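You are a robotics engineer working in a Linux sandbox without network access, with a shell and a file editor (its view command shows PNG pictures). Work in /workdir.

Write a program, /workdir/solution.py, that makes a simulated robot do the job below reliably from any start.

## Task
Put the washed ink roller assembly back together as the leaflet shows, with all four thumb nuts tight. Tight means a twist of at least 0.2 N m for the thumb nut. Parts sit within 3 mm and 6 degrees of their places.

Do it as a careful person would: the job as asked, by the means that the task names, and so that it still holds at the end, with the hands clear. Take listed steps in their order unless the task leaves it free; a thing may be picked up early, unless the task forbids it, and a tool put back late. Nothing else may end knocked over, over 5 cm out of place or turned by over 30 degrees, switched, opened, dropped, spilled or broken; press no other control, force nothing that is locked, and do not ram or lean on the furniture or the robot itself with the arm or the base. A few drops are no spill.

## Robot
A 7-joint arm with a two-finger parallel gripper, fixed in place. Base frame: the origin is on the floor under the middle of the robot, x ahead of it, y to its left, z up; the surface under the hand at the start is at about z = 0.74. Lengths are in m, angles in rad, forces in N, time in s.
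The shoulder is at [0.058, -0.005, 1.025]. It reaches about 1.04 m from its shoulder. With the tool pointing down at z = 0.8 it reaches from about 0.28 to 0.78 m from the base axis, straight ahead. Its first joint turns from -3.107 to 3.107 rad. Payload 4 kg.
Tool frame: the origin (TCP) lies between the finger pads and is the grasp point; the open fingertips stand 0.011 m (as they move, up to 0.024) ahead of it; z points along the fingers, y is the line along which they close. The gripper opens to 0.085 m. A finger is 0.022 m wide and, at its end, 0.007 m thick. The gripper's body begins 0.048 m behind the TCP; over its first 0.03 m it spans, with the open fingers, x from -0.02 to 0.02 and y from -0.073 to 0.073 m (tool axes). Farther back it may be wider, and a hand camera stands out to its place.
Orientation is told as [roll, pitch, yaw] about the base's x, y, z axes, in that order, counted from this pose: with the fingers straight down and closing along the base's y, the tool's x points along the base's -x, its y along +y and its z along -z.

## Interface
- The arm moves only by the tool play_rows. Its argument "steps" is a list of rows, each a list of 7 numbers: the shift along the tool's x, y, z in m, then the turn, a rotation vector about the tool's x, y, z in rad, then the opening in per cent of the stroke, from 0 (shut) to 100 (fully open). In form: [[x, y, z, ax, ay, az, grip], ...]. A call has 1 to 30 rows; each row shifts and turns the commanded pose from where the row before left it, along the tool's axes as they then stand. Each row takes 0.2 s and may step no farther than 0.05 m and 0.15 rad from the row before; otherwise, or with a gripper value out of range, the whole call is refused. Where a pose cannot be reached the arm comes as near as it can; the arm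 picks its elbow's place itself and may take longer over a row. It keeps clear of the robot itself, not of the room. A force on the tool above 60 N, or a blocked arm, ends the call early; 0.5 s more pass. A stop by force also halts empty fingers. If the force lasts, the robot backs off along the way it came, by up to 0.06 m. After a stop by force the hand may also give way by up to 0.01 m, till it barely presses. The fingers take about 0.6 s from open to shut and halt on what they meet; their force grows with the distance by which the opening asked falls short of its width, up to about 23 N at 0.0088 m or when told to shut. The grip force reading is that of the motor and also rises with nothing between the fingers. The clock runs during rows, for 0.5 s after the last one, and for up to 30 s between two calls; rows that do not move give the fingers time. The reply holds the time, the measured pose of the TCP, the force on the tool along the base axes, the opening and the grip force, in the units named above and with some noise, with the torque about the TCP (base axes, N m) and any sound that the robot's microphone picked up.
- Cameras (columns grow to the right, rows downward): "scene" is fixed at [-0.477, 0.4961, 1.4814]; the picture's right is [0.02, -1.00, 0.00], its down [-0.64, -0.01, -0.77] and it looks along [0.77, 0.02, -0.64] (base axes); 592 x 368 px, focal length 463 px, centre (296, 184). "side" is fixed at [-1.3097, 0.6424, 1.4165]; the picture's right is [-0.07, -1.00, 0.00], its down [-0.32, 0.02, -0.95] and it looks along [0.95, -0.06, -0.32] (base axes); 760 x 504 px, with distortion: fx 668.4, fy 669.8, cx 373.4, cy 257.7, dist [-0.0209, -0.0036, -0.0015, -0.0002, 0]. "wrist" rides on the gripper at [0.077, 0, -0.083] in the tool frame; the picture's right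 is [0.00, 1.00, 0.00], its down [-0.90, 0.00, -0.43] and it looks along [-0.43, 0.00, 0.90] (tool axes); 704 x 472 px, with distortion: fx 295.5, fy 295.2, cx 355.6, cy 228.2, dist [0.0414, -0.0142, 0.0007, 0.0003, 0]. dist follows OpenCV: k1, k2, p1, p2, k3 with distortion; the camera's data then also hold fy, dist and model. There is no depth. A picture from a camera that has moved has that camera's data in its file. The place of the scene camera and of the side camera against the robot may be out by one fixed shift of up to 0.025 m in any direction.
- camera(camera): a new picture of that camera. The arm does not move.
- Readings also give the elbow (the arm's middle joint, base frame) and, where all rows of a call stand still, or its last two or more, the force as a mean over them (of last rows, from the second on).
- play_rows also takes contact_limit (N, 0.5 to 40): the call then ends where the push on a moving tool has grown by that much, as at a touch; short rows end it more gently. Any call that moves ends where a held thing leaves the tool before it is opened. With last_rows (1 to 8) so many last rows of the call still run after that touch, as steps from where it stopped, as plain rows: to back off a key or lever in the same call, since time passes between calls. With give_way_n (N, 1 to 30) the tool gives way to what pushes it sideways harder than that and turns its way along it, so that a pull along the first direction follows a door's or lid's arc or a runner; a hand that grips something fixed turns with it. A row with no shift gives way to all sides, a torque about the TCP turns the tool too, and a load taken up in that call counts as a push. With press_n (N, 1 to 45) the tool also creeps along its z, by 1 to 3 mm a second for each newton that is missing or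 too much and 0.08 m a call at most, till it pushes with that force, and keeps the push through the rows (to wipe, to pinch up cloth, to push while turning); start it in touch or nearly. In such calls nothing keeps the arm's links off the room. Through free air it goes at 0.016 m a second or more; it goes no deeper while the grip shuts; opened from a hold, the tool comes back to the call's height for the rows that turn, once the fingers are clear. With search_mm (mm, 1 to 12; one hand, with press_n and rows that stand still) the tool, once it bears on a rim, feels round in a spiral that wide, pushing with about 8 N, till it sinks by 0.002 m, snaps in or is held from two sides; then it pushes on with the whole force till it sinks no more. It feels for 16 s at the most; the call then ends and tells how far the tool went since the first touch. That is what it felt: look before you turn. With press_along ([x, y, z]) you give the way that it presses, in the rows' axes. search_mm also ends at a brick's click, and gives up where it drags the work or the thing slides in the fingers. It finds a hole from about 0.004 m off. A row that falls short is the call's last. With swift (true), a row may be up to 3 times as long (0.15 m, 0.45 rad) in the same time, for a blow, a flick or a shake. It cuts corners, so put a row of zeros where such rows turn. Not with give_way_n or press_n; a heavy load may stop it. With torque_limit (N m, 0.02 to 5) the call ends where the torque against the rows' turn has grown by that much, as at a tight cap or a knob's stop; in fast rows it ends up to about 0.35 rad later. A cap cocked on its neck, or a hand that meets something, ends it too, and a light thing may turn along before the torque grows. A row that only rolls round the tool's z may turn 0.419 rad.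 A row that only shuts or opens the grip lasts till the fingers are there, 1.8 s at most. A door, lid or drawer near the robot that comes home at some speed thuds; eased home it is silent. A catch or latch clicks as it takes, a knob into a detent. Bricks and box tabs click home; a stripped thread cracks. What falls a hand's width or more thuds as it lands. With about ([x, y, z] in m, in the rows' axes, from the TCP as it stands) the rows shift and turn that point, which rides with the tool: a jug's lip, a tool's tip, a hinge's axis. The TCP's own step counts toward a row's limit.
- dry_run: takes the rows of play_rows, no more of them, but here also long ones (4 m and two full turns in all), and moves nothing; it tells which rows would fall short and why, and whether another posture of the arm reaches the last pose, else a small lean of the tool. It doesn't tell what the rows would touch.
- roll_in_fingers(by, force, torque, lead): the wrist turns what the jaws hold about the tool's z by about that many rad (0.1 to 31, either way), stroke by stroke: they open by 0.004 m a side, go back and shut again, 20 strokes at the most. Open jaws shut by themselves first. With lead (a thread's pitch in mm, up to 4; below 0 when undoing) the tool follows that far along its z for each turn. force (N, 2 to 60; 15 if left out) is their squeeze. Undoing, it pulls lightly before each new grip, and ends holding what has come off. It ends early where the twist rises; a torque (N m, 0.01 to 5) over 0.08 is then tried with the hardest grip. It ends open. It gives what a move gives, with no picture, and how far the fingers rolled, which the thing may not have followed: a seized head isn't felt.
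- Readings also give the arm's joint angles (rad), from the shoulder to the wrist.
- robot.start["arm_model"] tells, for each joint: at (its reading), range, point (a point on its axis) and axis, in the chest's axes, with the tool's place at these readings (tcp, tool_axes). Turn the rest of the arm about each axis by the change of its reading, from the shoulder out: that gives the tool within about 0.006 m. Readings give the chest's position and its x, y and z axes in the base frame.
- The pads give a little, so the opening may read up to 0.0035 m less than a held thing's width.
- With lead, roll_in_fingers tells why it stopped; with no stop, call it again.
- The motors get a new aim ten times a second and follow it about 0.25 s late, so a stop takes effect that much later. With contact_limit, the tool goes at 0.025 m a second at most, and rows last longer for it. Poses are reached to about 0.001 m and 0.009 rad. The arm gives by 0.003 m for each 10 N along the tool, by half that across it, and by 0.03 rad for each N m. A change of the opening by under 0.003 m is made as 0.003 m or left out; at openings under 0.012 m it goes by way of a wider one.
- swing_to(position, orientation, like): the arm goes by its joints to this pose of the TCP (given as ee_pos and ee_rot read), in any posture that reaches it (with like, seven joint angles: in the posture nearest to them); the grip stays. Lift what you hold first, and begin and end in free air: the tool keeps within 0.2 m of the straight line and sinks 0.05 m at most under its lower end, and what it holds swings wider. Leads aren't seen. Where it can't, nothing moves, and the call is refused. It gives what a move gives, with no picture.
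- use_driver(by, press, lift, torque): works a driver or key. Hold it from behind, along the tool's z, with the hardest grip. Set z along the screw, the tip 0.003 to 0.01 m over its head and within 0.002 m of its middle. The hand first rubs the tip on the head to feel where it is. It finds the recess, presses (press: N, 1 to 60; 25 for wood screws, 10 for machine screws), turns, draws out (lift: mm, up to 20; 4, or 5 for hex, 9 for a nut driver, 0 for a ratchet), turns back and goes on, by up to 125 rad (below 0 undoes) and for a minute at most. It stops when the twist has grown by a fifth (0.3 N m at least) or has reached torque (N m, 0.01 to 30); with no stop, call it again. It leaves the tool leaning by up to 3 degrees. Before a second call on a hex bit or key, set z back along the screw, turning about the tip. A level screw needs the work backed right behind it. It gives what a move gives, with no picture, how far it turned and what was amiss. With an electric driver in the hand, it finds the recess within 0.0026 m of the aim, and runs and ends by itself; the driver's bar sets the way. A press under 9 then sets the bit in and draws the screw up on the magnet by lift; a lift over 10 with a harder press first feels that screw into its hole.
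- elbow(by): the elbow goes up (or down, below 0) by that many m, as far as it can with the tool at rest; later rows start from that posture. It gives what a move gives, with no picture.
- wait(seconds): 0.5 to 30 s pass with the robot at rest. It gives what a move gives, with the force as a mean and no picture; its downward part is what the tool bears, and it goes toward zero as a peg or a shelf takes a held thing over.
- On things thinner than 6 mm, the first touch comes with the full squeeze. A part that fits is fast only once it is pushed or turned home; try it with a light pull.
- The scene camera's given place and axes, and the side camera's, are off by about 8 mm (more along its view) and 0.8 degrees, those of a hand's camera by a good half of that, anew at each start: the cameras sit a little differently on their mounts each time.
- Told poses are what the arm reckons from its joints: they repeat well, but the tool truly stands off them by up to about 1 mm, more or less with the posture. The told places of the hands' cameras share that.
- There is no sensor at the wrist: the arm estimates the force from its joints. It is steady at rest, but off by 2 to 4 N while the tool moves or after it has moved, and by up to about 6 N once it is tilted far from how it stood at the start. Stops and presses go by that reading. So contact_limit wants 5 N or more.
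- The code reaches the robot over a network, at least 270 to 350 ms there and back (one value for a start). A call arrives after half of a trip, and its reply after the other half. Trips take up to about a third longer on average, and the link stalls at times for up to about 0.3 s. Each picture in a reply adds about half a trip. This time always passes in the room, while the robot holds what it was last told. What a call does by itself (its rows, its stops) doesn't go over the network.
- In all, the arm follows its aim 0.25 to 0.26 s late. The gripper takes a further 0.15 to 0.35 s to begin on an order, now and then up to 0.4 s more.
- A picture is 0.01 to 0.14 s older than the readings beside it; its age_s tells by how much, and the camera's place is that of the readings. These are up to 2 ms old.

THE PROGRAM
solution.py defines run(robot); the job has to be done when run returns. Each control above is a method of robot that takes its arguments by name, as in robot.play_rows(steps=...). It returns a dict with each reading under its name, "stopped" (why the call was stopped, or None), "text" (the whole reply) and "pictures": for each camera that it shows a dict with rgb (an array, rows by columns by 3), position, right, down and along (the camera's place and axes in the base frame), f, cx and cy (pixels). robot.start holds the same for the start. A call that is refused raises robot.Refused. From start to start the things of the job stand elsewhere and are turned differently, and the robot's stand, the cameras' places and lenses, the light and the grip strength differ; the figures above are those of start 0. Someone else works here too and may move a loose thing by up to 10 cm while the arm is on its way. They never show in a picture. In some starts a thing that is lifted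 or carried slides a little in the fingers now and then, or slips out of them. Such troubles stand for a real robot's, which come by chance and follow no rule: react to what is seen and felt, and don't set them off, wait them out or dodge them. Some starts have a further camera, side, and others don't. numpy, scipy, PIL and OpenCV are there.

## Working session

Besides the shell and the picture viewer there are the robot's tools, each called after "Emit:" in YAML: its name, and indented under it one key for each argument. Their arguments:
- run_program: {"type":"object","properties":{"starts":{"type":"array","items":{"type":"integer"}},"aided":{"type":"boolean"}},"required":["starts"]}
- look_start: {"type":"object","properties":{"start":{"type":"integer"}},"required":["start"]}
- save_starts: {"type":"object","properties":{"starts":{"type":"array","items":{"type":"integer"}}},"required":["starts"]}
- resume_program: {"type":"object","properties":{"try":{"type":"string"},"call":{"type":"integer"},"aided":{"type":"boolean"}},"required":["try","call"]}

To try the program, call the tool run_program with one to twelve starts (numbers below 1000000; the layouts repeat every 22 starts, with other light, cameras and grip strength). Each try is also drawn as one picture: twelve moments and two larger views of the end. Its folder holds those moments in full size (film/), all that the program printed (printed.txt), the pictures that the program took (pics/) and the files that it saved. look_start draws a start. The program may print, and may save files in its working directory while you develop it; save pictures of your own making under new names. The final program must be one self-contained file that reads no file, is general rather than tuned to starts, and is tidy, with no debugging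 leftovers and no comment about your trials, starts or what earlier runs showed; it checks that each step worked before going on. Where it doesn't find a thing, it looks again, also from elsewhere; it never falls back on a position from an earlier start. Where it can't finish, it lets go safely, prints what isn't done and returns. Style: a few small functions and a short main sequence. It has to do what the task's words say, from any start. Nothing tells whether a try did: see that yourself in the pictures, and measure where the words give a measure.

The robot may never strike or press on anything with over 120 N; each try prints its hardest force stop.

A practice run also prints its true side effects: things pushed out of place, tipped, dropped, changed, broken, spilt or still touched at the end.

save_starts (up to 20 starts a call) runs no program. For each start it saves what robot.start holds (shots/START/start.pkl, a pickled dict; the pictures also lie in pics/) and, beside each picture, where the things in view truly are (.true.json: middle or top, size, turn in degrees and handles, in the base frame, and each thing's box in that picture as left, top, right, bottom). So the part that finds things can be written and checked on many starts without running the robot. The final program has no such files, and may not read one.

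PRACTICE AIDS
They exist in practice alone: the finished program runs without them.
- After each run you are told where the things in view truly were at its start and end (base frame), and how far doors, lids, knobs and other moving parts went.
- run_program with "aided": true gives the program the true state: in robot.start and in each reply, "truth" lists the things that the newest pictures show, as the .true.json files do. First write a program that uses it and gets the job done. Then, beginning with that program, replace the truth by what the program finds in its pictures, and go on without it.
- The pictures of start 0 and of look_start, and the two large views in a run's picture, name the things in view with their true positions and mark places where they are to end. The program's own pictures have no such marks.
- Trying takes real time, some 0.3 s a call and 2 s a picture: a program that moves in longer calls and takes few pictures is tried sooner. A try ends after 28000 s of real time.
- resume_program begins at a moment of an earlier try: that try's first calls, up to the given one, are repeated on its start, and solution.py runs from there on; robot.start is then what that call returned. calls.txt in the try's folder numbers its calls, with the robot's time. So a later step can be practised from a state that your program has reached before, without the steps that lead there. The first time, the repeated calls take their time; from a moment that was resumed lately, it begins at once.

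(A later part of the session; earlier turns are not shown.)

```bash
cd /workdir; ls; ls src dev runs | head -100; wc -l src/*; cp -r src src_v6
```

```text
dev
devlib.py
lib0.py
m1.py
m2.py
m3.py
meas.py
mk.py
mkres.py
montage.py
pics
runs
shots
solution.py
src
src_v1
src_v2
src_v3
src_v4
src_v5
start0
t1.py
t10.py
t11.py
t12.py
t13.py
t14.py
t15.py
t16.py
t17.py
t18.py
t19.py
t2.py
t20.py
t21.py
t22.py
t23.py
t24.py
t25.py
t26.py
t27.py
t28.py
t29.py
t3.py
t30.py
t31.py
t32.py
t33.py
t34.py
t35.py
t4.py
t5.py
t6.py
t7.py
t8.py
t9.py
tmp
tools.py
tr.sh
truth.py
dev:
x_drop.py
x_drop2.py
x_drop3.py
x_drop4.py
x_nut.py
x_nut2.py
z_debug.py

runs:
003_start0
004_start0
005_start0
006_start13
006_start17
006_start2
006_start20
007_start13
007_start2
007_start20
007_start6
008_start25
008_start6
009_start44
009_start57
009_start64
010_start44
010_start50
010_start57
010_start64
011_start26
011_start33
011_start44
011_start50
011_start57
011_start64
012_start57
013_start57
014_start57
015_start57
016_start1
016_start16
016_start8
017_start66
017_start67
017_start69
017_start71
017_start73
017_start75
017_start76
017_start78
018_start0
018_start1
018_start2
018_start3
018_start5
018_start7
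019_start46
019_start49
019_start52
019_start54
019_start56
019_start58
019_start59
019_start60
019_start61
019_start62
019_start63
019_start65
020_start100
020_start101
020_start102
020_start103
020_start104
020_start105
020_start106
020_start107
020_start108
020_start109
020_start110
020_start111
021_start46
021_start52
021_start54
021_start56
021_start58
021_start60
021_start61
021_start62
021_start63
021_start65

src:
a_geometry.py
b_kinds.py
c_vision.py
d_motion.py
e_bench.py
f_plan.py
g_job.py
  279 src/a_geometry.py
  114 src/b_kinds.py
  257 src/c_vision.py
  157 src/d_motion.py
  358 src/e_bench.py
  182 src/f_plan.py
  230 src/g_job.py
 1577 total
```

```bash
cd /workdir; ls runs | grep 021; for r in runs/021*; do echo $r $(grep -c "== drag" $r/trace.txt); done
```

```text
021_start46
021_start52
021_start54
021_start56
021_start58
021_start60
021_start61
021_start62
021_start63
021_start65
runs/021_start46 16
runs/021_start52 43
runs/021_start54 16
runs/021_start56 16
runs/021_start58 17
runs/021_start60 20
runs/021_start61 17
runs/021_start62 19
runs/021_start63 17
runs/021_start65 17
```

```bash
cd /workdir; cat src/a_geometry.py src/b_kinds.py
```

```text
"""Reassemble the ink roller unit in the order of its leaflet.

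Edge models of the parts are matched to the hand camera's pictures. Every part is looked at before
it is gripped, measured again in the fingers over the frame, felt into its seat and then checked.
"""
from contextlib import suppress
from dataclasses import dataclass
from functools import cached_property, lru_cache
from itertools import groupby, product
from typing import NamedTuple

import cv2
import numpy as np
from scipy.spatial import ConvexHull
from scipy.spatial.transform import Rotation

MM = 0.001
DEG = np.pi / 180
TABLE_Z = 0.74                           # first guess; measured with the frame
SHOULDER = np.array([0.06, 0.0, 1.025])
UPPER_ARM, FOREARM, WRIST_TO_TCP = 0.421, 0.314, 0.31
LONGEST_REACH = 0.724                    # from the shoulder to the wrist
FINGERS_DOWN = np.diag([-1.0, 1.0, -1.0])
CAMERA_PLACE, CAMERA_AXIS = np.array([0.077, 0, -0.083]), np.array([-0.43, 0, 0.9])
UP = np.array([0.0, 0.0, 1.0])
STROKE = 0.085                           # the gripper's widest opening
PAD = 0.011                              # half a finger's width
THIN = 0.0025                            # an opening under which the fingers are empty
PLAY = 0.010                             # how much wider than a thing the fingers open
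DEEP = 30                                # how far below a toppled thing's top the fingertips may go, mm
DRAG = 0.06                              # how far a thing is drawn to get it clear of others
HOVER = 0.065                            # how far the hand stands back to look at a thing
CLEAR = 0.112                            # height over the table that clears the frame wherever it stands
PITCHES = (0, -10, 10, -20, 20, -32, 32, -45, 45, -56, 56)      # leans of the hand to try, degrees
SLANTS = 12                              # how many directions of edges a search tells apart
RUNG, RUNGS = 6, 16                      # the step of a search in height, mm, and how many it takes
SURE = 0.4                               # a match that counts as found
PLAIN = 0.5                              # a match that needs no comparing with others
LIKELY = 0.3                             # a match that will do where a thing is expected
TIGHT = 0.2                              # the twist that each nut has to take, N m

inv = np.linalg.inv


class Trouble(Exception):
    """A step that cannot be finished."""


# ---------------------------------------------------------------- poses

def pose(xyz=(0, 0, 0), turn=(0, 0, 0)):
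    """A 4 x 4 pose from a position and a rotation vector or matrix."""
    out = np.eye(4)
    out[:3, 3] = xyz
    out[:3, :3] = turn if np.ndim(turn) == 2 else Rotation.from_rotvec(turn).as_matrix()
    return out


def spin(axis, angle):
    return pose(turn=np.eye(3)[axis] * angle)


def raised(place, height):
    return pose((0, 0, height)) @ place


def backed(tool, distance):
    return tool @ pose((0, 0, -distance))


def apply(place, points):
    return points @ place[:3, :3].T + place[:3, 3]


def rotvec(place):
    return Rotation.from_matrix(place[:3, :3]).as_rotvec()


def unit(vectors):
    return vectors / (np.linalg.norm(vectors, axis=-1, keepdims=True) + 1e-12)


def apart(a, b):
    return np.linalg.norm(a[:3, 3] - b[:3, 3])


def angle_between(a, b):
    return np.arccos(np.clip(unit(a) @ unit(b), -1, 1))


def tilt_of(place):
    return angle_between(place[:3, 2], UP)


def upright_axis(place):
    """Which of a pose's axes stands most nearly up or down, as a mask."""
    return np.arange(3) == np.abs(place[2, :3]).argmax()


def squared(place):
    """A pose turned the short way until that axis stands straight."""
    axis = place[:3, :3] @ (upright_axis(place) * np.sign(place[2, :3]))
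    return pose(place[:3, 3], unit(np.cross(axis, UP)) * angle_between(axis, UP)) @ pose(turn=place[:3, :3])


# ---------------------------------------------------------------- shapes (sizes in mm)

def prism(outline, low, high, axis=2):
    """A convex outline drawn out along an axis: its planes, and its edges with their two normals."""
    flat = np.array(outline, float) * MM
    if np.linalg.det([flat[1] - flat[0], flat[2] - flat[1]]) < 0:
        flat = flat[::-1]
    low, high = sorted((low * MM, high * MM))
    bottom, top = (np.roll(np.c_[flat, np.full(len(flat), z)], axis + 1, 1) for z in (low, high))
    up = np.eye(3)[axis]
    sides = unit(np.cross(np.roll(top, -1, 0) - top, up))
    planes = np.r_[np.c_[sides, (sides * top).sum(1)], [[*up, high], [*-up, -low]]]
    edges = []
    for i, side in enumerate(sides):
        j = (i + 1) % len(sides)
        edges += [(top[i], top[j], side, up), (bottom[i], bottom[j], side, -up),
                  (bottom[j], top[j], side, sides[j])]
    return planes, edges


def box(x0, x1, y0, y1, z0, z1):
    return prism([(x0, y0), (x1, y0), (x1, y1), (x0, y1)], z0, z1)


def circle(radius, x=0, y=0, corners=24):
    angles = np.arange(corners) * 2 * np.pi / corners
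    return np.c_[x + radius * np.cos(angles), y + radius * np.sin(angles)]


def rounded(half_x, half_y, radius):
    arcs = [(np.sign(np.cos(a)), np.sign(np.sin(a)), a) for a in (np.arange(16) + 0.5) * np.pi / 8]
    return [(i * (half_x - radius) + radius * np.cos(a) / 0.98, j * (half_y - radius) + radius * np.sin(a) / 0.98)
            for i, j, a in arcs]


def marking(outline, height):
    """The edges of an outline that lies in an upward face, such as the rim of a hole."""
    return [(a, b, -side, up) for a, b, side, up in prism(outline, 0, height)[1][::3]]


def hole(radius, x, height):
    """The two rims of a hole that goes right through."""
    top = marking(circle(radius, x, 0, 12), height)
    return top + [(a * (1, 1, 0), b * (1, 1, 0), side, -up) for a, b, side, up in top]


class Shape:
    """A union of prisms, with points every `step` mm along the edges that show on it."""

    def __init__(self, prisms, step, marks=()):
        self.planes = np.vstack([planes for planes, _ in prisms])
        self.first = np.cumsum([0] + [len(planes) for planes, _ in prisms[:-1]])
        rows = self._sample([edge for _, edges in prisms for edge in edges], step)
        filled = sum(self.distance(rows[:, 0] + 0.05 * MM * (i * rows[:, 2] + j * rows[:, 3])) < 0
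                     for i, j in ((1, 1), (1, -1), (-1, 1)))
        rows = rows[filled % 2 == 0]
        if marks:
            rows = np.r_[rows, self._sample(marks, step)]
        self.points, self.tangents, self.face_a, self.face_b = rows.transpose(1, 0, 2)
        self.smooth = (self.face_a * self.face_b).sum(1) > 0.8
        self.size = np.linalg.norm(self.points, axis=1).max()
        spread = self.points[:, :2] / np.abs(self.points[:, :2]).max(0)
        self.side = np.c_[spread, -spread].argmax(1)

    @staticmethod
    def _sample(edges, step):
        rows = []
        for a, b, face_a, face_b in edges:
            count = max(1, round(np.linalg.norm(b - a) / (step * MM)))
            rows += [(a + (b - a) * (k + 0.5) / count, unit(b - a), face_a, face_b) for k in range(count)]
        return np.array(rows)

    @property
    def middle(self):
        return (self.points.min(0) + self.points.max(0)) / 2

    def distance(self, points):
        """How far points lie outside (never overrated); below 0 inside."""
        outside = points @ self.planes[:, :3].T - self.planes[:, 3]
        return np.maximum.reduceat(outside, self.first, axis=1).min(1)

    def hides(self, points, eye, grown):
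        """Which of the points this shape, grown by a margin, hides from the eye."""
        slope = (eye - points) @ self.planes[:, :3].T + 1e-12
        crossing = (self.planes[:, 3] + grown - points @ self.planes[:, :3].T) / slope
        enter = np.maximum.reduceat(np.where(slope < 0, crossing, 0), self.first, axis=1)
        leave = np.minimum.reduceat(np.where(slope > 0, crossing, 1), self.first, axis=1)
        return (np.maximum(enter, 0) < leave).any(1)

    def shows(self, eye):
        """Which of its edge points show to the eye."""
        sight = eye - self.points
        outline = (sight * self.face_a).sum(1) * (sight * self.face_b).sum(1) < 0
        seen = outline | ~self.smooth
        seen[seen] = ~self.hides(self.points[seen], eye, -0.15 * MM)
        return seen


SIDES = (-1, 1)
CORNERS = list(product(SIDES, SIDES))
PLATE_TOP, SLOT_FLOOR, WALL_TOP, BAR_TOP, STUD_TOP = 14, 41, 77, 87, 98.5
WALL_X, SLOT_Y, STUD_Y = 72, 29, 56
NOTCHES_Y, NOTCH_Z = (-75, 0, 75), 29       # where the rollers' axes lie in the rack


def frame_shape():
    parts = [box(-99.6, 99.6, -74.6, 74.6, 0, PLATE_TOP)]
    for i in SIDES:
        parts += [box(66 * i, 78 * i, -68, 68, PLATE_TOP, SLOT_FLOOR),
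                  box(-29, 29, 29.6 * i, 33.3 * i, PLATE_TOP, 19), box(51.3 * i, 55 * i, -18, 18, PLATE_TOP, 19)]
    for i, j in CORNERS:
        parts += [box(66 * i, 78 * i, 10.5 * j, 18.5 * j, SLOT_FLOOR, WALL_TOP),
                  box(66 * i, 78 * i, 39.5 * j, 68 * j, SLOT_FLOOR, WALL_TOP),
                  prism(circle(3, WALL_X * i, STUD_Y * j, 12), WALL_TOP, STUD_TOP)]
    return Shape(parts, 4)


def bearing_shape(floor):
    parts = [box(-9.5, 9.5, -5.5, 5.5, 0, floor)] + [box(-9.5, 9.5, 5.5 * j, 10 * j, 0, 36) for j in SIDES]
    return Shape(parts + [box(6.5 * i, 9.5 * i, 10 * j, 13 * j, 0, 36) for i, j in CORNERS], 2)


def roller_shape(radius):
    return Shape([prism(circle(radius), -59.7, 59.7, axis=0), prism(circle(5, corners=16), -87.7, 87.7, axis=0)], 4)


def pan_bulk():
    walls = [box(48.5 * i, 50 * i, -28, 28, 0, 16) for i in SIDES] + [box(-50, 50, 26.5 * j, 28 * j, 0, 16) for j in SIDES]
    return Shape([box(-50, 50, -28, 28, 0, 1.5)] + walls, 6)


def bar_shape():
    return Shape([box(-68, 68, -9, 9, 0, 10)], 3, [edge for i in SIDES for edge in hole(4, STUD_Y * i, 10)])


def nut_shape():
    return Shape([prism(circle(13.5), 5, 14), prism(circle(8, corners=16), 0, 5)], 3, hole(3.3, 0, 14))


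def rack_shape():
    return Shape([box(-84, 84, -110, 110, 0, 6)] + [box(67 * i, 77 * i, -110, 110, 6, 31) for i in SIDES], 5)


def leaflet_shape():
    """A sheet that leans back by 30 degrees on its stand, with its printed rules and, counting thrice, its dark panel."""
    up, across, face = np.array([0.5, 0, 0.866]), np.array([0, 1.0, 0]), np.array([-0.866, 0, 0.5])
    level = [(s, -202, 202) for s in (11.5, 100, 188, 276)] + [(s, -147, -55) for s in (14, 83)] * 3
    rising = [(y, 11.5, 276) for y in (-202, 0, 202)] + [(y, 14, 83) for y in (-147, -55)] * 3
    rules = [((s * up + a * across) * MM, (s * up + b * across) * MM, up, face) for s, a, b in level]
    rules += [((a * up + y * across) * MM, (b * up + y * across) * MM, across, face) for y, a, b in rising]
    return Shape([prism([(2.6, 1.5), (261.5, 151), (260.5, 153), (1.6, 3.5)], -210, 210, axis=1)], 8, rules)


def tip_ahead(opening):
    """How far the fingertips stand ahead of the TCP; they swing forward as they shut."""
    return np.sqrt(0.0575 ** 2 - (opening / 2 - 0.0057) ** 2) - 0.033


@lru_cache(maxsize=None)
def hand_shape(opening_mm, whole=False):
    """The fingers in the tool frame; if whole, also the wrist, the camera and the box behind it."""
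    half, tip = opening_mm / 2, tip_ahead(opening_mm * MM) / MM
    swing = np.arccos((half - 5.7) / 57.5) - 0.99
    y, z = 30.6 + 31.7 * np.cos(swing), -83.5 + 31.7 * np.sin(swing)     # the outer knuckle
    pad = [(half, tip), (half + 7.5, tip), (half + 15, tip - 38), (half, tip - 38)]
    outer = [(half, tip - 37), (half + 30, tip - 44), (y + 9, z + 4), (y + 6, z - 8), (30, -95), (0, -95)]
    inner = [(half, tip - 41), (half + 13, tip - 38), (half + 17, tip - 47), (24, -84), (4, -80)]
    parts = [box(-36, 36, -36, 36, -110, -64)]
    for j, (outline, side) in product(SIDES, ((pad, 11), (outer, 14), (inner, 20))):
        parts.append(prism(np.array(outline)[ConvexHull(outline).vertices] * (j, 1), -side, side, axis=0))
    if whole:
        parts += [prism(circle(48, corners=10), -360, -95), box(40, 112, -26, 26, -140, -70),
                  box(-78, -30, -32, 32, -150, -85)]
    return Shape(parts, 7)


# ---------------------------------------------------------------- the things of the job

@dataclass(eq=False)
class Kind:
    name: str
    shape: Shape                # what it looks like
    bulk: Shape                 # what the hand keeps clear of
    colour: str
    cell: float                 # grid of the search over the table, mm
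    count: int = 1
    levels: tuple = ()          # heights of the edges that this search uses, if there are several, mm
    turns: tuple = ()           # the turns about x and y of its other lies, degrees
    rolls: tuple = (0,)         # the turns about x and about y to try where it may lean on something
    tilts: tuple = range(-45, 46, 11)
    across: int = 1             # its axis along which the fingers close to fit it
    depth: float = 0            # how far below its top the fingertips go, mm
    askew: float = 0.25         # how far the fingers may turn it as they shut to fit it, rad
    pitch: float = 22           # how far the hand may lean while it fits it, degrees
    entry: float = 0            # height over its seat at which it can first meet something, mm
    drop: float = 0             # height over its seat from which it slides home by itself, mm

    def resting(self, roll, tilt):
        """Its pose on a level surface after these turns."""
        turn = spin(1, tilt * DEG) @ spin(0, roll * DEG)
        return pose(np.r_[-apply(turn, self.bulk.middle)[:2], -apply(turn, self.bulk.points)[:, 2].min()]) @ turn

    @cached_property
    def lies(self):
        """The poses in which it can be put on the table, the most upright first; from a slant it falls upright."""
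        return [self.resting(*turn) for turn in ((0, 0), *self.turns)]

    @cached_property
    def leanings(self):
        """The poses in which it can have come to rest on other things."""
        return [self.resting(*turn) for turn in sorted({(0, 0), *self.turns, *product(self.rolls, self.tilts)})]


@dataclass(eq=False)
class Thing:
    kind: Kind
    pose: np.ndarray
    seat: np.ndarray = None     # its place in the frame, once it is there


def width_of(kind, hold):
    """How wide a thing is between the fingers, given its pose in the tool frame."""
    return np.ptp(apply(hold, kind.bulk.points)[:, 1])


def opening_for(kind, hold):
    """How far the fingers open to pass a thing that may lie askew between them."""
    x, y, _ = np.abs(apply(hold, kind.bulk.points)).T
    return 2 * y[x < max(PAD, x.min()) + 4 * MM].max() + PLAY


def block(half_x, half_y, low, high):
    return Shape([box(-half_x, half_x, -half_y, half_y, low, high)], 6)


SLANTED, ON_EDGE, END_OVER_END = ((50, 0), (-50, 0)), ((90, 0), (-90, 0)), ((0, 90), (0, -90), (0, 180))


def bearing_kind(name, floor, colour, count):
    return Kind(name, bearing_shape(floor), block(9.5, 13, 0, 36), colour, 1.5, count,
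                turns=(*ON_EDGE, *END_OVER_END), rolls=range(0, 360, 30), tilts=range(-60, 61, 30),
                across=0, depth=20, entry=36, drop=10)


def roller_kind(name, radius, colour, count, entry, drop):
    shape = roller_shape(radius)
    return Kind(name, shape, shape, colour, 3, count, depth=radius + 7, askew=0, entry=entry, drop=drop)


FRAME = Kind('roller frame', frame_shape(), frame_shape(), 'green', 4, levels=(PLATE_TOP, WALL_TOP))
LEAFLET = Kind('leaflet', leaflet_shape(), Shape([prism([(0, 0), (262, 151), (0, 190)], -210, 210, axis=1)], 12),
               'any', 6, levels=(6, 87, 163, 239, 261))
RACK = Kind('rack', rack_shape(), rack_shape(), 'wood', 4, levels=(6, 31))
PAN = Kind('drip pan', Shape([prism(rounded(50, 28, 6), 0, 16)], 4, marking(rounded(48.5, 26.5, 4.5), 16)),
           pan_bulk(), 'grey', 2.5, turns=(*SLANTED, *ON_EDGE, *END_OVER_END), rolls=range(0, 360, 20), depth=9, entry=5)
BRONZE = bearing_kind('bronze bearing', 6, 'bronze', 4)
NYLON = bearing_kind('nylon bearing', 24, 'grey', 2)
RUBBER = roller_kind('rubber roller', 18, 'blue', 2, entry=30, drop=6)
COPPER = roller_kind('copper roller', 15, 'copper', 1, entry=12, drop=10)
BAR = Kind('keeper bar', bar_shape(), block(68, 9, 0, 10), 'dark', 2.5, 2,
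           turns=(*SLANTED, (90, 0)), rolls=range(-60, 91, 30), depth=8, askew=1, entry=21.5, drop=12)
NUT = Kind('thumb nut', nut_shape(), Shape([prism(circle(13, corners=12), 0, 14)], 6), 'brass', 1.5, 4,
           turns=((0, 30), (0, -30), *END_OVER_END), tilts=range(0, 360, 20), depth=10, pitch=33, entry=5.5)
KINDS = (FRAME, LEAFLET, RACK, RUBBER, COPPER, PAN, BAR, BRONZE, NYLON, NUT)
ROLLERS = (RUBBER, COPPER)

NUT_TRAVEL, THREAD_LEAD = 6, 1      # how far a nut runs down its stud, in all and in one turn, mm


def usual_lie(kind):
    return pose((0, 0, NOTCH_Z * MM)) if kind in ROLLERS else pose()


def round_from_above(kind, place):
    return kind is NUT and upright_axis(place)[2]


def seat_at(x, y, z, yaw=0):
    return pose(np.array([x, y, z]) * MM, (0, 0, yaw))


STEPS = ([(PAN, seat_at(0, 0, PLATE_TOP))]
         + [(BRONZE, seat_at(WALL_X * i, SLOT_Y * j, SLOT_FLOOR)) for i, j in CORNERS]
         + [(NYLON, seat_at(WALL_X * i, 0, SLOT_FLOOR)) for i in SIDES]
         + [(RUBBER, seat_at(0, SLOT_Y * j, 52)) for j in SIDES]
         + [(COPPER, seat_at(0, 0, 70.2))]
         + [(BAR, seat_at(WALL_X * i, 0, WALL_TOP, np.pi / 2)) for i in SIDES]
         + [(NUT, seat_at(WALL_X * i, STUD_Y * j, BAR_TOP + NUT_TRAVEL)) for i, j in CORNERS])
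```

```bash
cd /workdir; cat src/c_vision.py src/d_motion.py
```

```text
# ---------------------------------------------------------------- seeing

def told_pose(picture):
    u, _, vt = np.linalg.svd(np.array([picture['right'], picture['down'], picture['along']]).T)
    return pose(picture['position'], u @ vt)


class Mount:
    """How the hand camera sits on the tool, and how its told pose differs from the tool's readings."""

    def __init__(self, picture, tool):
        self.shift = pose(apply(tool, CAMERA_PLACE) - picture['position'])
        self.told = inv(tool) @ self.shift @ told_pose(picture)
        self.true = self.told.copy()

    def tool_at(self, picture):
        return self.shift @ told_pose(picture) @ inv(self.told)


class View:
    """A picture of the hand camera, with its pose and its edges."""

    def __init__(self, picture, mount, opening):
        self.mount, self.tool = mount, mount.tool_at(picture)
        self.focal = np.array([picture['f'], picture.get('fy', picture['f'])])
        self.centre = np.array([picture['cx'], picture['cy']]) - 0.5
        self.lens = picture.get('dist', np.zeros(5))
        self.fingers = hand_shape(round(opening / MM))
        self.image = cv2.GaussianBlur(picture['rgb'].astype(np.float32), (0, 0), 0.7)
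        pixels = self.image[::6, ::6].reshape(-1, 3)
        light = pixels.sum(1)
        self.white = np.median(pixels[light >= np.percentile(light, 70)], axis=0)
        dx, dy = (cv2.Sobel(self.image, -1, i, 1 - i, scale=1 / 8) for i in (1, 0))
        edges = np.dstack([(dx * dx).sum(2), (dy * dy).sum(2), (dx * dy).sum(2)])
        power = edges[..., 0] + edges[..., 1]
        self.grain = max(4.0, 4 * np.sqrt(np.median(power)))
        self.edges = edges / (power + self.grain ** 2)[..., None]

    @property
    def camera(self):
        return self.tool @ self.mount.true

    def project(self, points):
        seen = apply(inv(self.camera), points)
        x, y = np.clip(seen[..., :2] / np.maximum(seen[..., 2:], 1e-3), -2, 2).T
        k1, k2, p1, p2, k3 = self.lens
        r = x * x + y * y
        gain = 1 + r * (k1 + r * (k2 + r * k3))
        bent = np.array([x * gain + 2 * p1 * x * y + p2 * (r + 2 * x * x),
                         y * gain + 2 * p2 * x * y + p1 * (r + 2 * y * y)])
        return bent.T * self.focal + self.centre

    def sees(self, points, others=()):
        """Which points lie in the picture with neither the fingers nor other things before them."""
        pixels = self.project(points)
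        seen = ((pixels > 4) & (pixels < np.array(self.image.shape[1::-1]) - 5)).all(1)
        for shape, place in [(self.fingers, self.tool)] + [(t.kind.shape, t.pose) for t in others]:
            back = inv(place)
            seen[seen] = ~shape.hides(apply(back, points[seen]), apply(back, self.camera[:3, 3]), 0.5 * MM)
        return seen


def sample(image, pixels):
    pixels = pixels.astype(np.float32)
    return cv2.remap(image, pixels[..., 0], pixels[..., 1], cv2.INTER_LINEAR)


def visible_edges(view, shape, place, others):
    """The indices of a shape's edge points that a view shows."""
    shown = np.flatnonzero(shape.shows(apply(inv(place), view.camera[:3, 3])))
    return shown[view.sees(apply(place, shape.points[shown]), others)]


def edge_pixels(view, shape, place, index):
    """Edge points in the base frame, their pixels and the edges' normals in the picture."""
    points = apply(place, shape.points[index])
    pixels = view.project(points)
    along = unit(view.project(points + 0.1 * MM * shape.tangents[index] @ place[:3, :3].T) - pixels)
    return points, pixels, along[:, ::-1] * (1, -1)


def nearest_edges(view, pixels, normals, reach):
    """For each pixel the offset of the likeliest edge along its normal, and that edge's strength."""
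    steps = np.arange(-reach - 1, reach + 1.01, 0.25)
    lines = pixels[:, None] + steps[:, None] * normals[:, None]
    along = (normals[:, ::-1] * (1, -1))[:, None]
    profile = sum(sample(view.image, lines + k * along) for k in (-1, 0, 1)) / 3
    slope, steps = np.linalg.norm(profile[:, 6:] - profile[:, :-6], axis=2) / 1.5, steps[3:-3]
    peaks = np.where((slope[:, 1:-1] >= slope[:, :-2]) & (slope[:, 1:-1] > slope[:, 2:]), slope[:, 1:-1], 0)
    best = (np.sqrt(peaks) * np.exp(-1.4 * (steps[1:-1] / reach) ** 2)).argmax(1)
    power = peaks[np.arange(len(best)), best] ** 2
    return steps[best + 1], power / (power + view.grain ** 2)


def fit(shape, place, views, slack, others=(), reaches=(5, 3, 2, 1.5), mount_slack=None):
    """Move a shape until its edges meet those of the views.

    `slack` tells how far it may shift along and turn about its own axes. With `mount_slack` the
    camera's seat on the hand is found along with it.
    """
    spread = np.r_[slack, np.zeros(6) if mount_slack is None else mount_slack] + 1e-7
    moved = np.zeros(12)
    for reach in reaches:
        rows, offsets, weights = [], [], []
        for view in views:
            index = visible_edges(view, shape, place, others)
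            if len(index) < 8:
                continue
            points, pixels, normals = edge_pixels(view, shape, place, index)
            offset, strength = nearest_edges(view, pixels, normals, reach)
            pull = np.stack([((view.project(points + 0.1 * MM * axis) - pixels) * normals).sum(1)
                             for axis in np.eye(3)], axis=1) / (0.1 * MM)
            own, lens = pull @ place[:3, :3], -pull @ view.camera[:3, :3]
            rows.append(np.c_[own, np.cross(shape.points[index], own),
                              lens, np.cross(apply(inv(view.camera), points), lens)])
            offsets.append(offset)
            weights.append(strength)
        if not rows:
            break
        rows, offsets, weights = np.vstack(rows), np.concatenate(offsets), np.concatenate(weights)
        step = np.zeros(12)
        for scale in (1.0, 0.5, 0.3, 0.3):
            weighted = rows.T * weights / (1 + ((offsets - rows @ step) / (scale * reach)) ** 2)
            step = np.linalg.solve(weighted @ rows + np.diag(spread ** -2.0), weighted @ offsets - moved / spread ** 2)
        moved += step
        place = place @ pose(step[:3], step[3:6])
        if mount_slack is not None:
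            views[0].mount.true = views[0].mount.true @ pose(step[6:9], step[9:])
    return place


def has_colour(name, view, pixels):
    """Which of these colours in a view are those of the named material."""
    shares = pixels / view.white + 1e-3
    red, green, blue = np.moveaxis(shares / shares.sum(-1, keepdims=True), -1, 0)
    light = shares.mean(-1)
    plain = (np.abs(red - blue) < 0.09) & (np.abs(green - red) < 0.04)
    warm, yellow = red - blue > 0.1, (green - blue) / np.maximum(red - blue, 0.1)
    return {'any': light > 0, 'green': green - red > 0.04, 'blue': blue - red > 0.12, 'wood': warm,
            'copper': warm & (yellow < 0.44), 'bronze': warm & (yellow > 0.53), 'brass': warm & (yellow > 0.6),
            'grey': plain & (light > 0.35),
            'dark': (light < 0.65) & (np.ptp(shares, axis=-1) < 0.03 + 0.15 * light)}[name]


def edge_scores(view, shape, place, index):
    """How well each of these edge points meets an edge that runs the same way, from 0 to 1."""
    _, pixels, normals = edge_pixels(view, shape, place, index)
    offset, _ = nearest_edges(view, pixels, normals, 2)
    xx, yy, xy = sample(view.edges, (pixels + offset[:, None] * normals)[None])[0].T
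    nx, ny = normals.T
    return np.maximum((xx - yy) * (nx * nx - ny * ny) + 4 * xy * nx * ny, 0) * np.exp(-0.5 * offset ** 2)


def right_way_round(kind, place, views, others):
    """This pose or the one turned end for end, judged by the edges in which the two differ."""
    shape, centred = kind.shape, pose(kind.bulk.middle)
    flip = centred @ spin(0, np.pi) @ inv(centred)
    telling = np.linalg.norm(shape.points[:, None] - apply(flip, shape.points), axis=2).min(1) > 1.5 * MM

    def merit(way):
        seen = [(view, visible_edges(view, shape, way, others)) for view in views]
        scores = [edge_scores(view, shape, way, index)[telling[index]] for view, index in seen if len(index)]
        return np.concatenate([[SURE] * 4, *scores]).mean()

    return max(sorted((place, place @ flip), key=tilt_of), key=merit)


def match(kind, place, views, others=()):
    """How well a thing at this pose explains the views on each of its four sides, from 0 to 1."""
    shape, scores, sides, colours = kind.shape, [], [], []
    for view in views:
        index = visible_edges(view, shape, place, others)
        if len(index) < 8:
            continue
        scores.append(edge_scores(view, shape, place, index))
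        sides.append(shape.side[index])
        inner = shape.points[index] - 1.5 * MM * (shape.face_a[index] + shape.face_b[index])
        colours.append(has_colour(kind.colour, view, sample(view.image, view.project(apply(place, inner))[None])[0]))
    if not scores or np.concatenate(colours).mean() <= (0.55 if kind.colour in ('grey', 'dark') else 0.3):
        return 0.0
    sides = np.concatenate(sides)
    means = (np.bincount(sides, np.concatenate(scores), 4) + 0.7) / (np.bincount(sides, minlength=4) + 2)
    return float(np.prod(means) ** 0.25)


def edges_near(colour, view):
    """A view's edges, those far from a colour weakened."""
    near = cv2.dilate(cv2.erode(has_colour(colour, view, view.image).astype(np.float32), np.ones((3, 3))), np.ones((9, 9)))
    return view.edges * (0.25 + 0.75 * near[..., None])


def edge_map(views, edges, grid, height, others):
    """The views' edges as they would lie on a level plane, with one layer for each of the slants."""
    size, cell = len(grid), grid[0, 1, 0] - grid[0, 0, 0]
    coarse = np.dstack([cv2.resize(grid, (size // 4, size // 4)), np.full((size // 4, size // 4), height)])
    total, weight = np.zeros((size, size, 2), np.float32), np.full((size, size), 0.3, np.float32)
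    for view, shown in zip(views, edges):
        seen = view.sees(coarse.reshape(-1, 3), others).reshape(coarse.shape[:2]).astype(np.float32)
        seen *= np.minimum(1, (0.4 / np.linalg.norm(coarse - view.camera[:3, 3], axis=2)) ** 3)
        seen, pixels = (cv2.resize(a.astype(np.float32), (size, size)) for a in (seen, view.project(coarse)))
        (uy, vy), (ux, vx) = (g.transpose(2, 0, 1) for g in np.gradient(pixels, axis=(0, 1)))
        blur = 0.45 * cell * view.focal[0] / (view.camera[2, 3] - height + 0.03)
        xx, yy, xy = sample(cv2.GaussianBlur(shown, (0, 0), max(blur, 0.3)), pixels).transpose(2, 0, 1)
        a = xx * ux * ux + 2 * xy * ux * vx + yy * vx * vx
        b = xx * uy * uy + 2 * xy * uy * vy + yy * vy * vy
        c = xx * ux * uy + xy * (ux * vy + uy * vx) + yy * vx * vy
        total += np.dstack([b - a, -2 * c]) * (seen * (xx + yy) / (a + b + 1e-9))[..., None]
        weight += seen
    doubled = np.arange(SLANTS) * 2 * np.pi / SLANTS
    layers = (total * 50 / weight[..., None]) @ np.float32([np.cos(doubled), np.sin(doubled)])
    return layers.round().astype(np.int16).transpose(2, 0, 1)


def template(kind, lie, exact):
    """A resting thing's edges from above: their places as complex numbers, their slants, and their heights in mm.

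    Unless `exact`, only the edges near its chief levels are kept.
    """
    shape = kind.shape
    shown = shape.shows(apply(inv(lie), np.array([0.02, 0.03, 5.0]))) & (np.abs(shape.tangents @ lie[2, :3]) < 0.9)
    points, tangents = apply(lie, shape.points[shown]), shape.tangents[shown] @ lie[:3, :3].T
    heights = points[:, 2] / MM
    levels = np.arange(0, 200, RUNG) if exact else np.array(kind.levels or [np.percentile(heights, 60)])
    gaps = np.abs(heights[:, None] - levels)
    used = np.flatnonzero(gaps.min(1) < 6)[::2 if exact else 1]
    return points[used, :2] @ (1, 1j), np.angle(tangents[used, :2] @ (1, 1j)), levels[gaps.argmin(1)[used]]


def sweep(kind, lies, views, middle, half, others, count, rungs=1):
    """The likeliest poses of a thing within a square on the table, or so many rungs over it, the best first."""
    cell = kind.cell * MM * (1.5 if rungs > 1 and half > 0.05 else 1)
    rim = int(kind.shape.size / cell) + 2
    ticks = (np.arange(4 * int((half / cell + rim) / 2)) - rim) * cell - half
    grid, inner = np.dstack(np.meshgrid(middle[0] + ticks, middle[1] + ticks)), len(ticks) - 2 * rim
    edges = [edges_near(kind.colour, view) for view in views]
    layer = lru_cache(None)(lambda level: edge_map(views, edges, grid, middle[2] + level * MM, others))
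    ladder = lru_cache(None)(lambda level: np.stack([layer(level + RUNG * k) for k in range(rungs)], axis=1))
    found = []
    for lie in lies:
        spots, slants, levels = template(kind, lie, rungs > 1)
        turns = 1 if kind is NUT and abs(lie[2, 2]) > 0.99 else int(2 * np.abs(spots).max() / cell) + 4
        yaws = np.arctan2(middle[1], middle[0]) + (np.arange(turns) / turns - 0.5) * np.pi
        scores = np.zeros((turns, rungs, inner, inner), np.int16)
        for yaw, score in zip(yaws, scores):
            cells = np.round(spots * np.exp(1j * yaw) / cell) + rim * (1 + 1j)
            layers = np.round((slants + yaw) * SLANTS / np.pi) % SLANTS
            for x, y, slant, level in zip(*np.int64([cells.real, cells.imag, layers]).tolist(), levels):
                score += ladder(level)[slant, :, y:y + inner, x:x + inner]
        top = scores.max(axis=(0, 1))
        peaks = np.argwhere((top == cv2.dilate(top, np.ones((9, 9)))) & (top > 0.3 * top.max()))
        for y, x in peaks[np.argsort(-top[tuple(peaks.T)])[:count // len(lies) + 2]]:
            turn, rung = divmod(scores[..., y, x].argmax(), rungs)
            place = pose((*grid[y + rim, x + rim], middle[2] + rung * RUNG * MM), (0, 0, yaws[turn])) @ lie
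            found.append((top[y, x] / (len(spots) + 10), place))
    return [place for _, place in sorted(found, key=lambda pair: -pair[0])[:count]]


# ---------------------------------------------------------------- moving

def polar(tool):
    """A tool pose as radius, azimuth, height, two parts of its lean, and the wrist's roll."""
    x, y, _ = tool[:3, 3] - SHOULDER
    azimuth = np.arctan2(y, x)
    turn = spin(2, -azimuth)[:3, :3] @ tool[:3, :3] @ FINGERS_DOWN
    lean = unit(np.cross(UP, turn[:, 2])) * angle_between(UP, turn[:, 2])
    level = pose(turn=-lean)[:3, :3] @ turn
    return np.array([np.hypot(x, y), azimuth, tool[2, 3], *lean[:2], np.arctan2(-level[1, 0], -level[0, 0])])


def from_polar(radius, azimuth, height, lean_x, lean_y, roll):
    return (pose(SHOULDER * (1, 1, 0), (0, 0, azimuth)) @ pose((radius, 0, height), (lean_x, lean_y, 0))
            @ spin(2, roll - np.pi) @ pose(turn=FINGERS_DOWN))


def lean_of(tool):
    return angle_between(tool[:3, 2], -UP)


def wrist_of(tool):
    return tool[:3, 3] - WRIST_TO_TCP * tool[:3, 2] - SHOULDER


def reachable(tool):
    """Whether the arm reaches a pose clear of its mast and its stops, with the elbow up and the wrist bent down."""
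    wrist = wrist_of(tool)
    span, radius = np.linalg.norm(wrist), np.hypot(*wrist[:2])
    if span > LONGEST_REACH or radius + 2 * min(wrist[0], 0) < 0.24:
        return False
    slope = np.arctan2(wrist[2], radius) - np.arccos((FOREARM ** 2 + span ** 2 - UPPER_ARM ** 2) / (2 * FOREARM * span))
    forearm, under = (np.r_[unit(wrist[:2]) * np.cos(angle), np.sin(angle)] for angle in (slope, slope - np.pi / 2))
    return (under @ tool[:3, 2] > 0.28 and angle_between(forearm, tool[:3, 2]) < 2.0
            and abs(polar(tool)[5]) < 2.75 - lean_of(tool))


def over_table(tool, opening):
    """How high the lowest part of the hand is over the plane z = 0."""
    return apply(tool, hand_shape(round(opening / MM), True).points)[:, 2].min()


def gap(shape, place, things):
    """The least distance from a shape to any of the things, up to 3 cm."""
    points, least = apply(place, shape.points), 0.03
    for thing in things:
        bulk = thing.kind.bulk
        near = points[np.linalg.norm(points - thing.pose[:3, 3], axis=1) < bulk.size + 0.03]
        if len(near):
            least = min(least, bulk.distance(apply(inv(thing.pose), near)).min(),
                        shape.distance(apply(inv(place) @ thing.pose, bulk.points)).min())
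    return least


def line(start, goal, step):
    """Poses on the straight way to a goal, at most a step apart."""
    shift, turn = goal[:3, 3] - start[:3, 3], rotvec(inv(start) @ goal)
    count = int(max(np.linalg.norm(shift) / step, np.linalg.norm(turn) / 0.1)) + 1
    return [pose(shift * share) @ start @ pose(turn=turn * share) for share in np.arange(1, count + 1) / count]


def arc(start, goal):
    """Poses on the way round the shoulder between two polar poses, drawn in where it is too far."""
    change = goal - start
    length = np.linalg.norm(change[:3] * (1, max(start[0], goal[0]), 1))
    turn = np.linalg.norm(change[3:5]) + abs(change[1] + change[5]) + 0.3 * abs(change[1])
    count = int(max(length / 0.035, turn / 0.125)) + 1
    poses = []
    for share in np.arange(1, count + 1) / count:
        point = start + change * share
        while np.linalg.norm(wrist_of(from_polar(*point))) > LONGEST_REACH + 3 * MM:
            point[0] -= 2 * MM
        poses.append(from_polar(*point))
    return poses


def routes(start, goal, lowest):
    """Ways up, across and down between two polar poses, the lowest and most direct first."""
    for height, radius in product(lowest + np.arange(0, 0.22, 0.03), (1.0, 0.58, 0.45)):
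        ends = [np.r_[end[:2], max(end[2], height), end[3:]] for end in (start, goal)]
        inner = [np.r_[min(end[0], radius), end[1:]] for end in ends]
        corners = [start, ends[0], *inner, ends[1], goal]
        legs = [arc(a, b) for a, b in zip(corners, corners[1:]) if not np.allclose(a, b)]
        yield [tool for leg in legs for tool in leg + leg[-1:]][:-1] or [from_polar(*goal)]


class Arm:
    """The robot's calls, with poses given in the base frame."""

    def __init__(self, robot):
        self.robot, self.reading = robot, robot.start
        self.aim = STROKE       # the opening that the next rows ask for

    @property
    def tool(self):
        turn = Rotation.from_euler('xyz', self.reading['ee_rot']).as_matrix()
        return pose(self.reading['ee_pos'], turn @ FINGERS_DOWN)

    @property
    def opening(self):
        return self.reading['opening']

    @property
    def stance(self):
        """The tool's polar pose, with the roll counted as the last joint counts it."""
        stance = polar(self.tool)
        stance[5] += 2 * np.pi * round((self.reading['joint angles'][6] - stance[5]) / (2 * np.pi))
        return stance

    def call(self, name, **arguments):
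        """Make a call that moves, and tell why it stopped if it did."""
        try:
            self.reading = getattr(self.robot, name)(**arguments)
        except self.robot.Refused as refusal:
            raise Trouble(f'{name} was refused: {refusal}') from None
        return self.reading['stopped']

    def play(self, poses, start=None, **options):
        """Go through the poses, and tell why the arm stopped short if it did.

        `start` is the pose last asked for, where a fixed thing in the fingers pulls the hand off it.
        """
        steps = [inv(a) @ b for a, b in zip([self.tool if start is None else start] + poses, poses)]
        grip = min(100 * self.aim / STROKE, 100)
        rows = [[float(value) for value in (*step[:3, 3], *rotvec(step), grip)] for step in steps]
        for first in range(0, len(rows), 30):
            stopped = self.call('play_rows', steps=rows[first:first + 30], **options)
            if stopped:
                return stopped
        return None

    def feel(self, *goals, gentle=8 * MM):
        """Go by straight ways until something is touched, slowly at the end; tell how far too high it ended."""
        last = ([self.tool] + list(goals))[-2]
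        slow = pose(unit(last[:3, 3] - goals[-1][:3, 3]) * min(gentle, apart(last, goals[-1]))) @ goals[-1]
        corners = [self.tool, *goals[:-1], slow]
        poses = [tool for a, b in zip(corners, corners[1:]) for tool in line(a, b, 0.03)]
        self.play(poses + line(slow, goals[-1], 2 * MM), contact_limit=7)
        return self.tool[2, 3] - goals[-1][2, 3]

    def go(self, goal, step=0.015):
        return self.play(line(self.tool, goal, step))

    def jaws(self, opening):
        self.aim = opening
        self.play([self.tool])

    def straighten(self):
        """Take up the posture with the elbow up and the wrist's roll near its middle, if there is a way to it."""
        azimuth = np.clip(self.stance[1], -1.3, 1.3)
        tool = from_polar(0.45, azimuth, 1.1, 0, 0, 1.57)
        angles = Rotation.from_matrix(tool[:3, :3] @ FINGERS_DOWN).as_euler('xyz')
        with suppress(Trouble):
            self.call('swing_to', position=tool[:3, 3].tolist(), orientation=angles.tolist(),
                      like=[float(azimuth), 0.3, 0, 1.4, 0, 1.4, 1.57])
```

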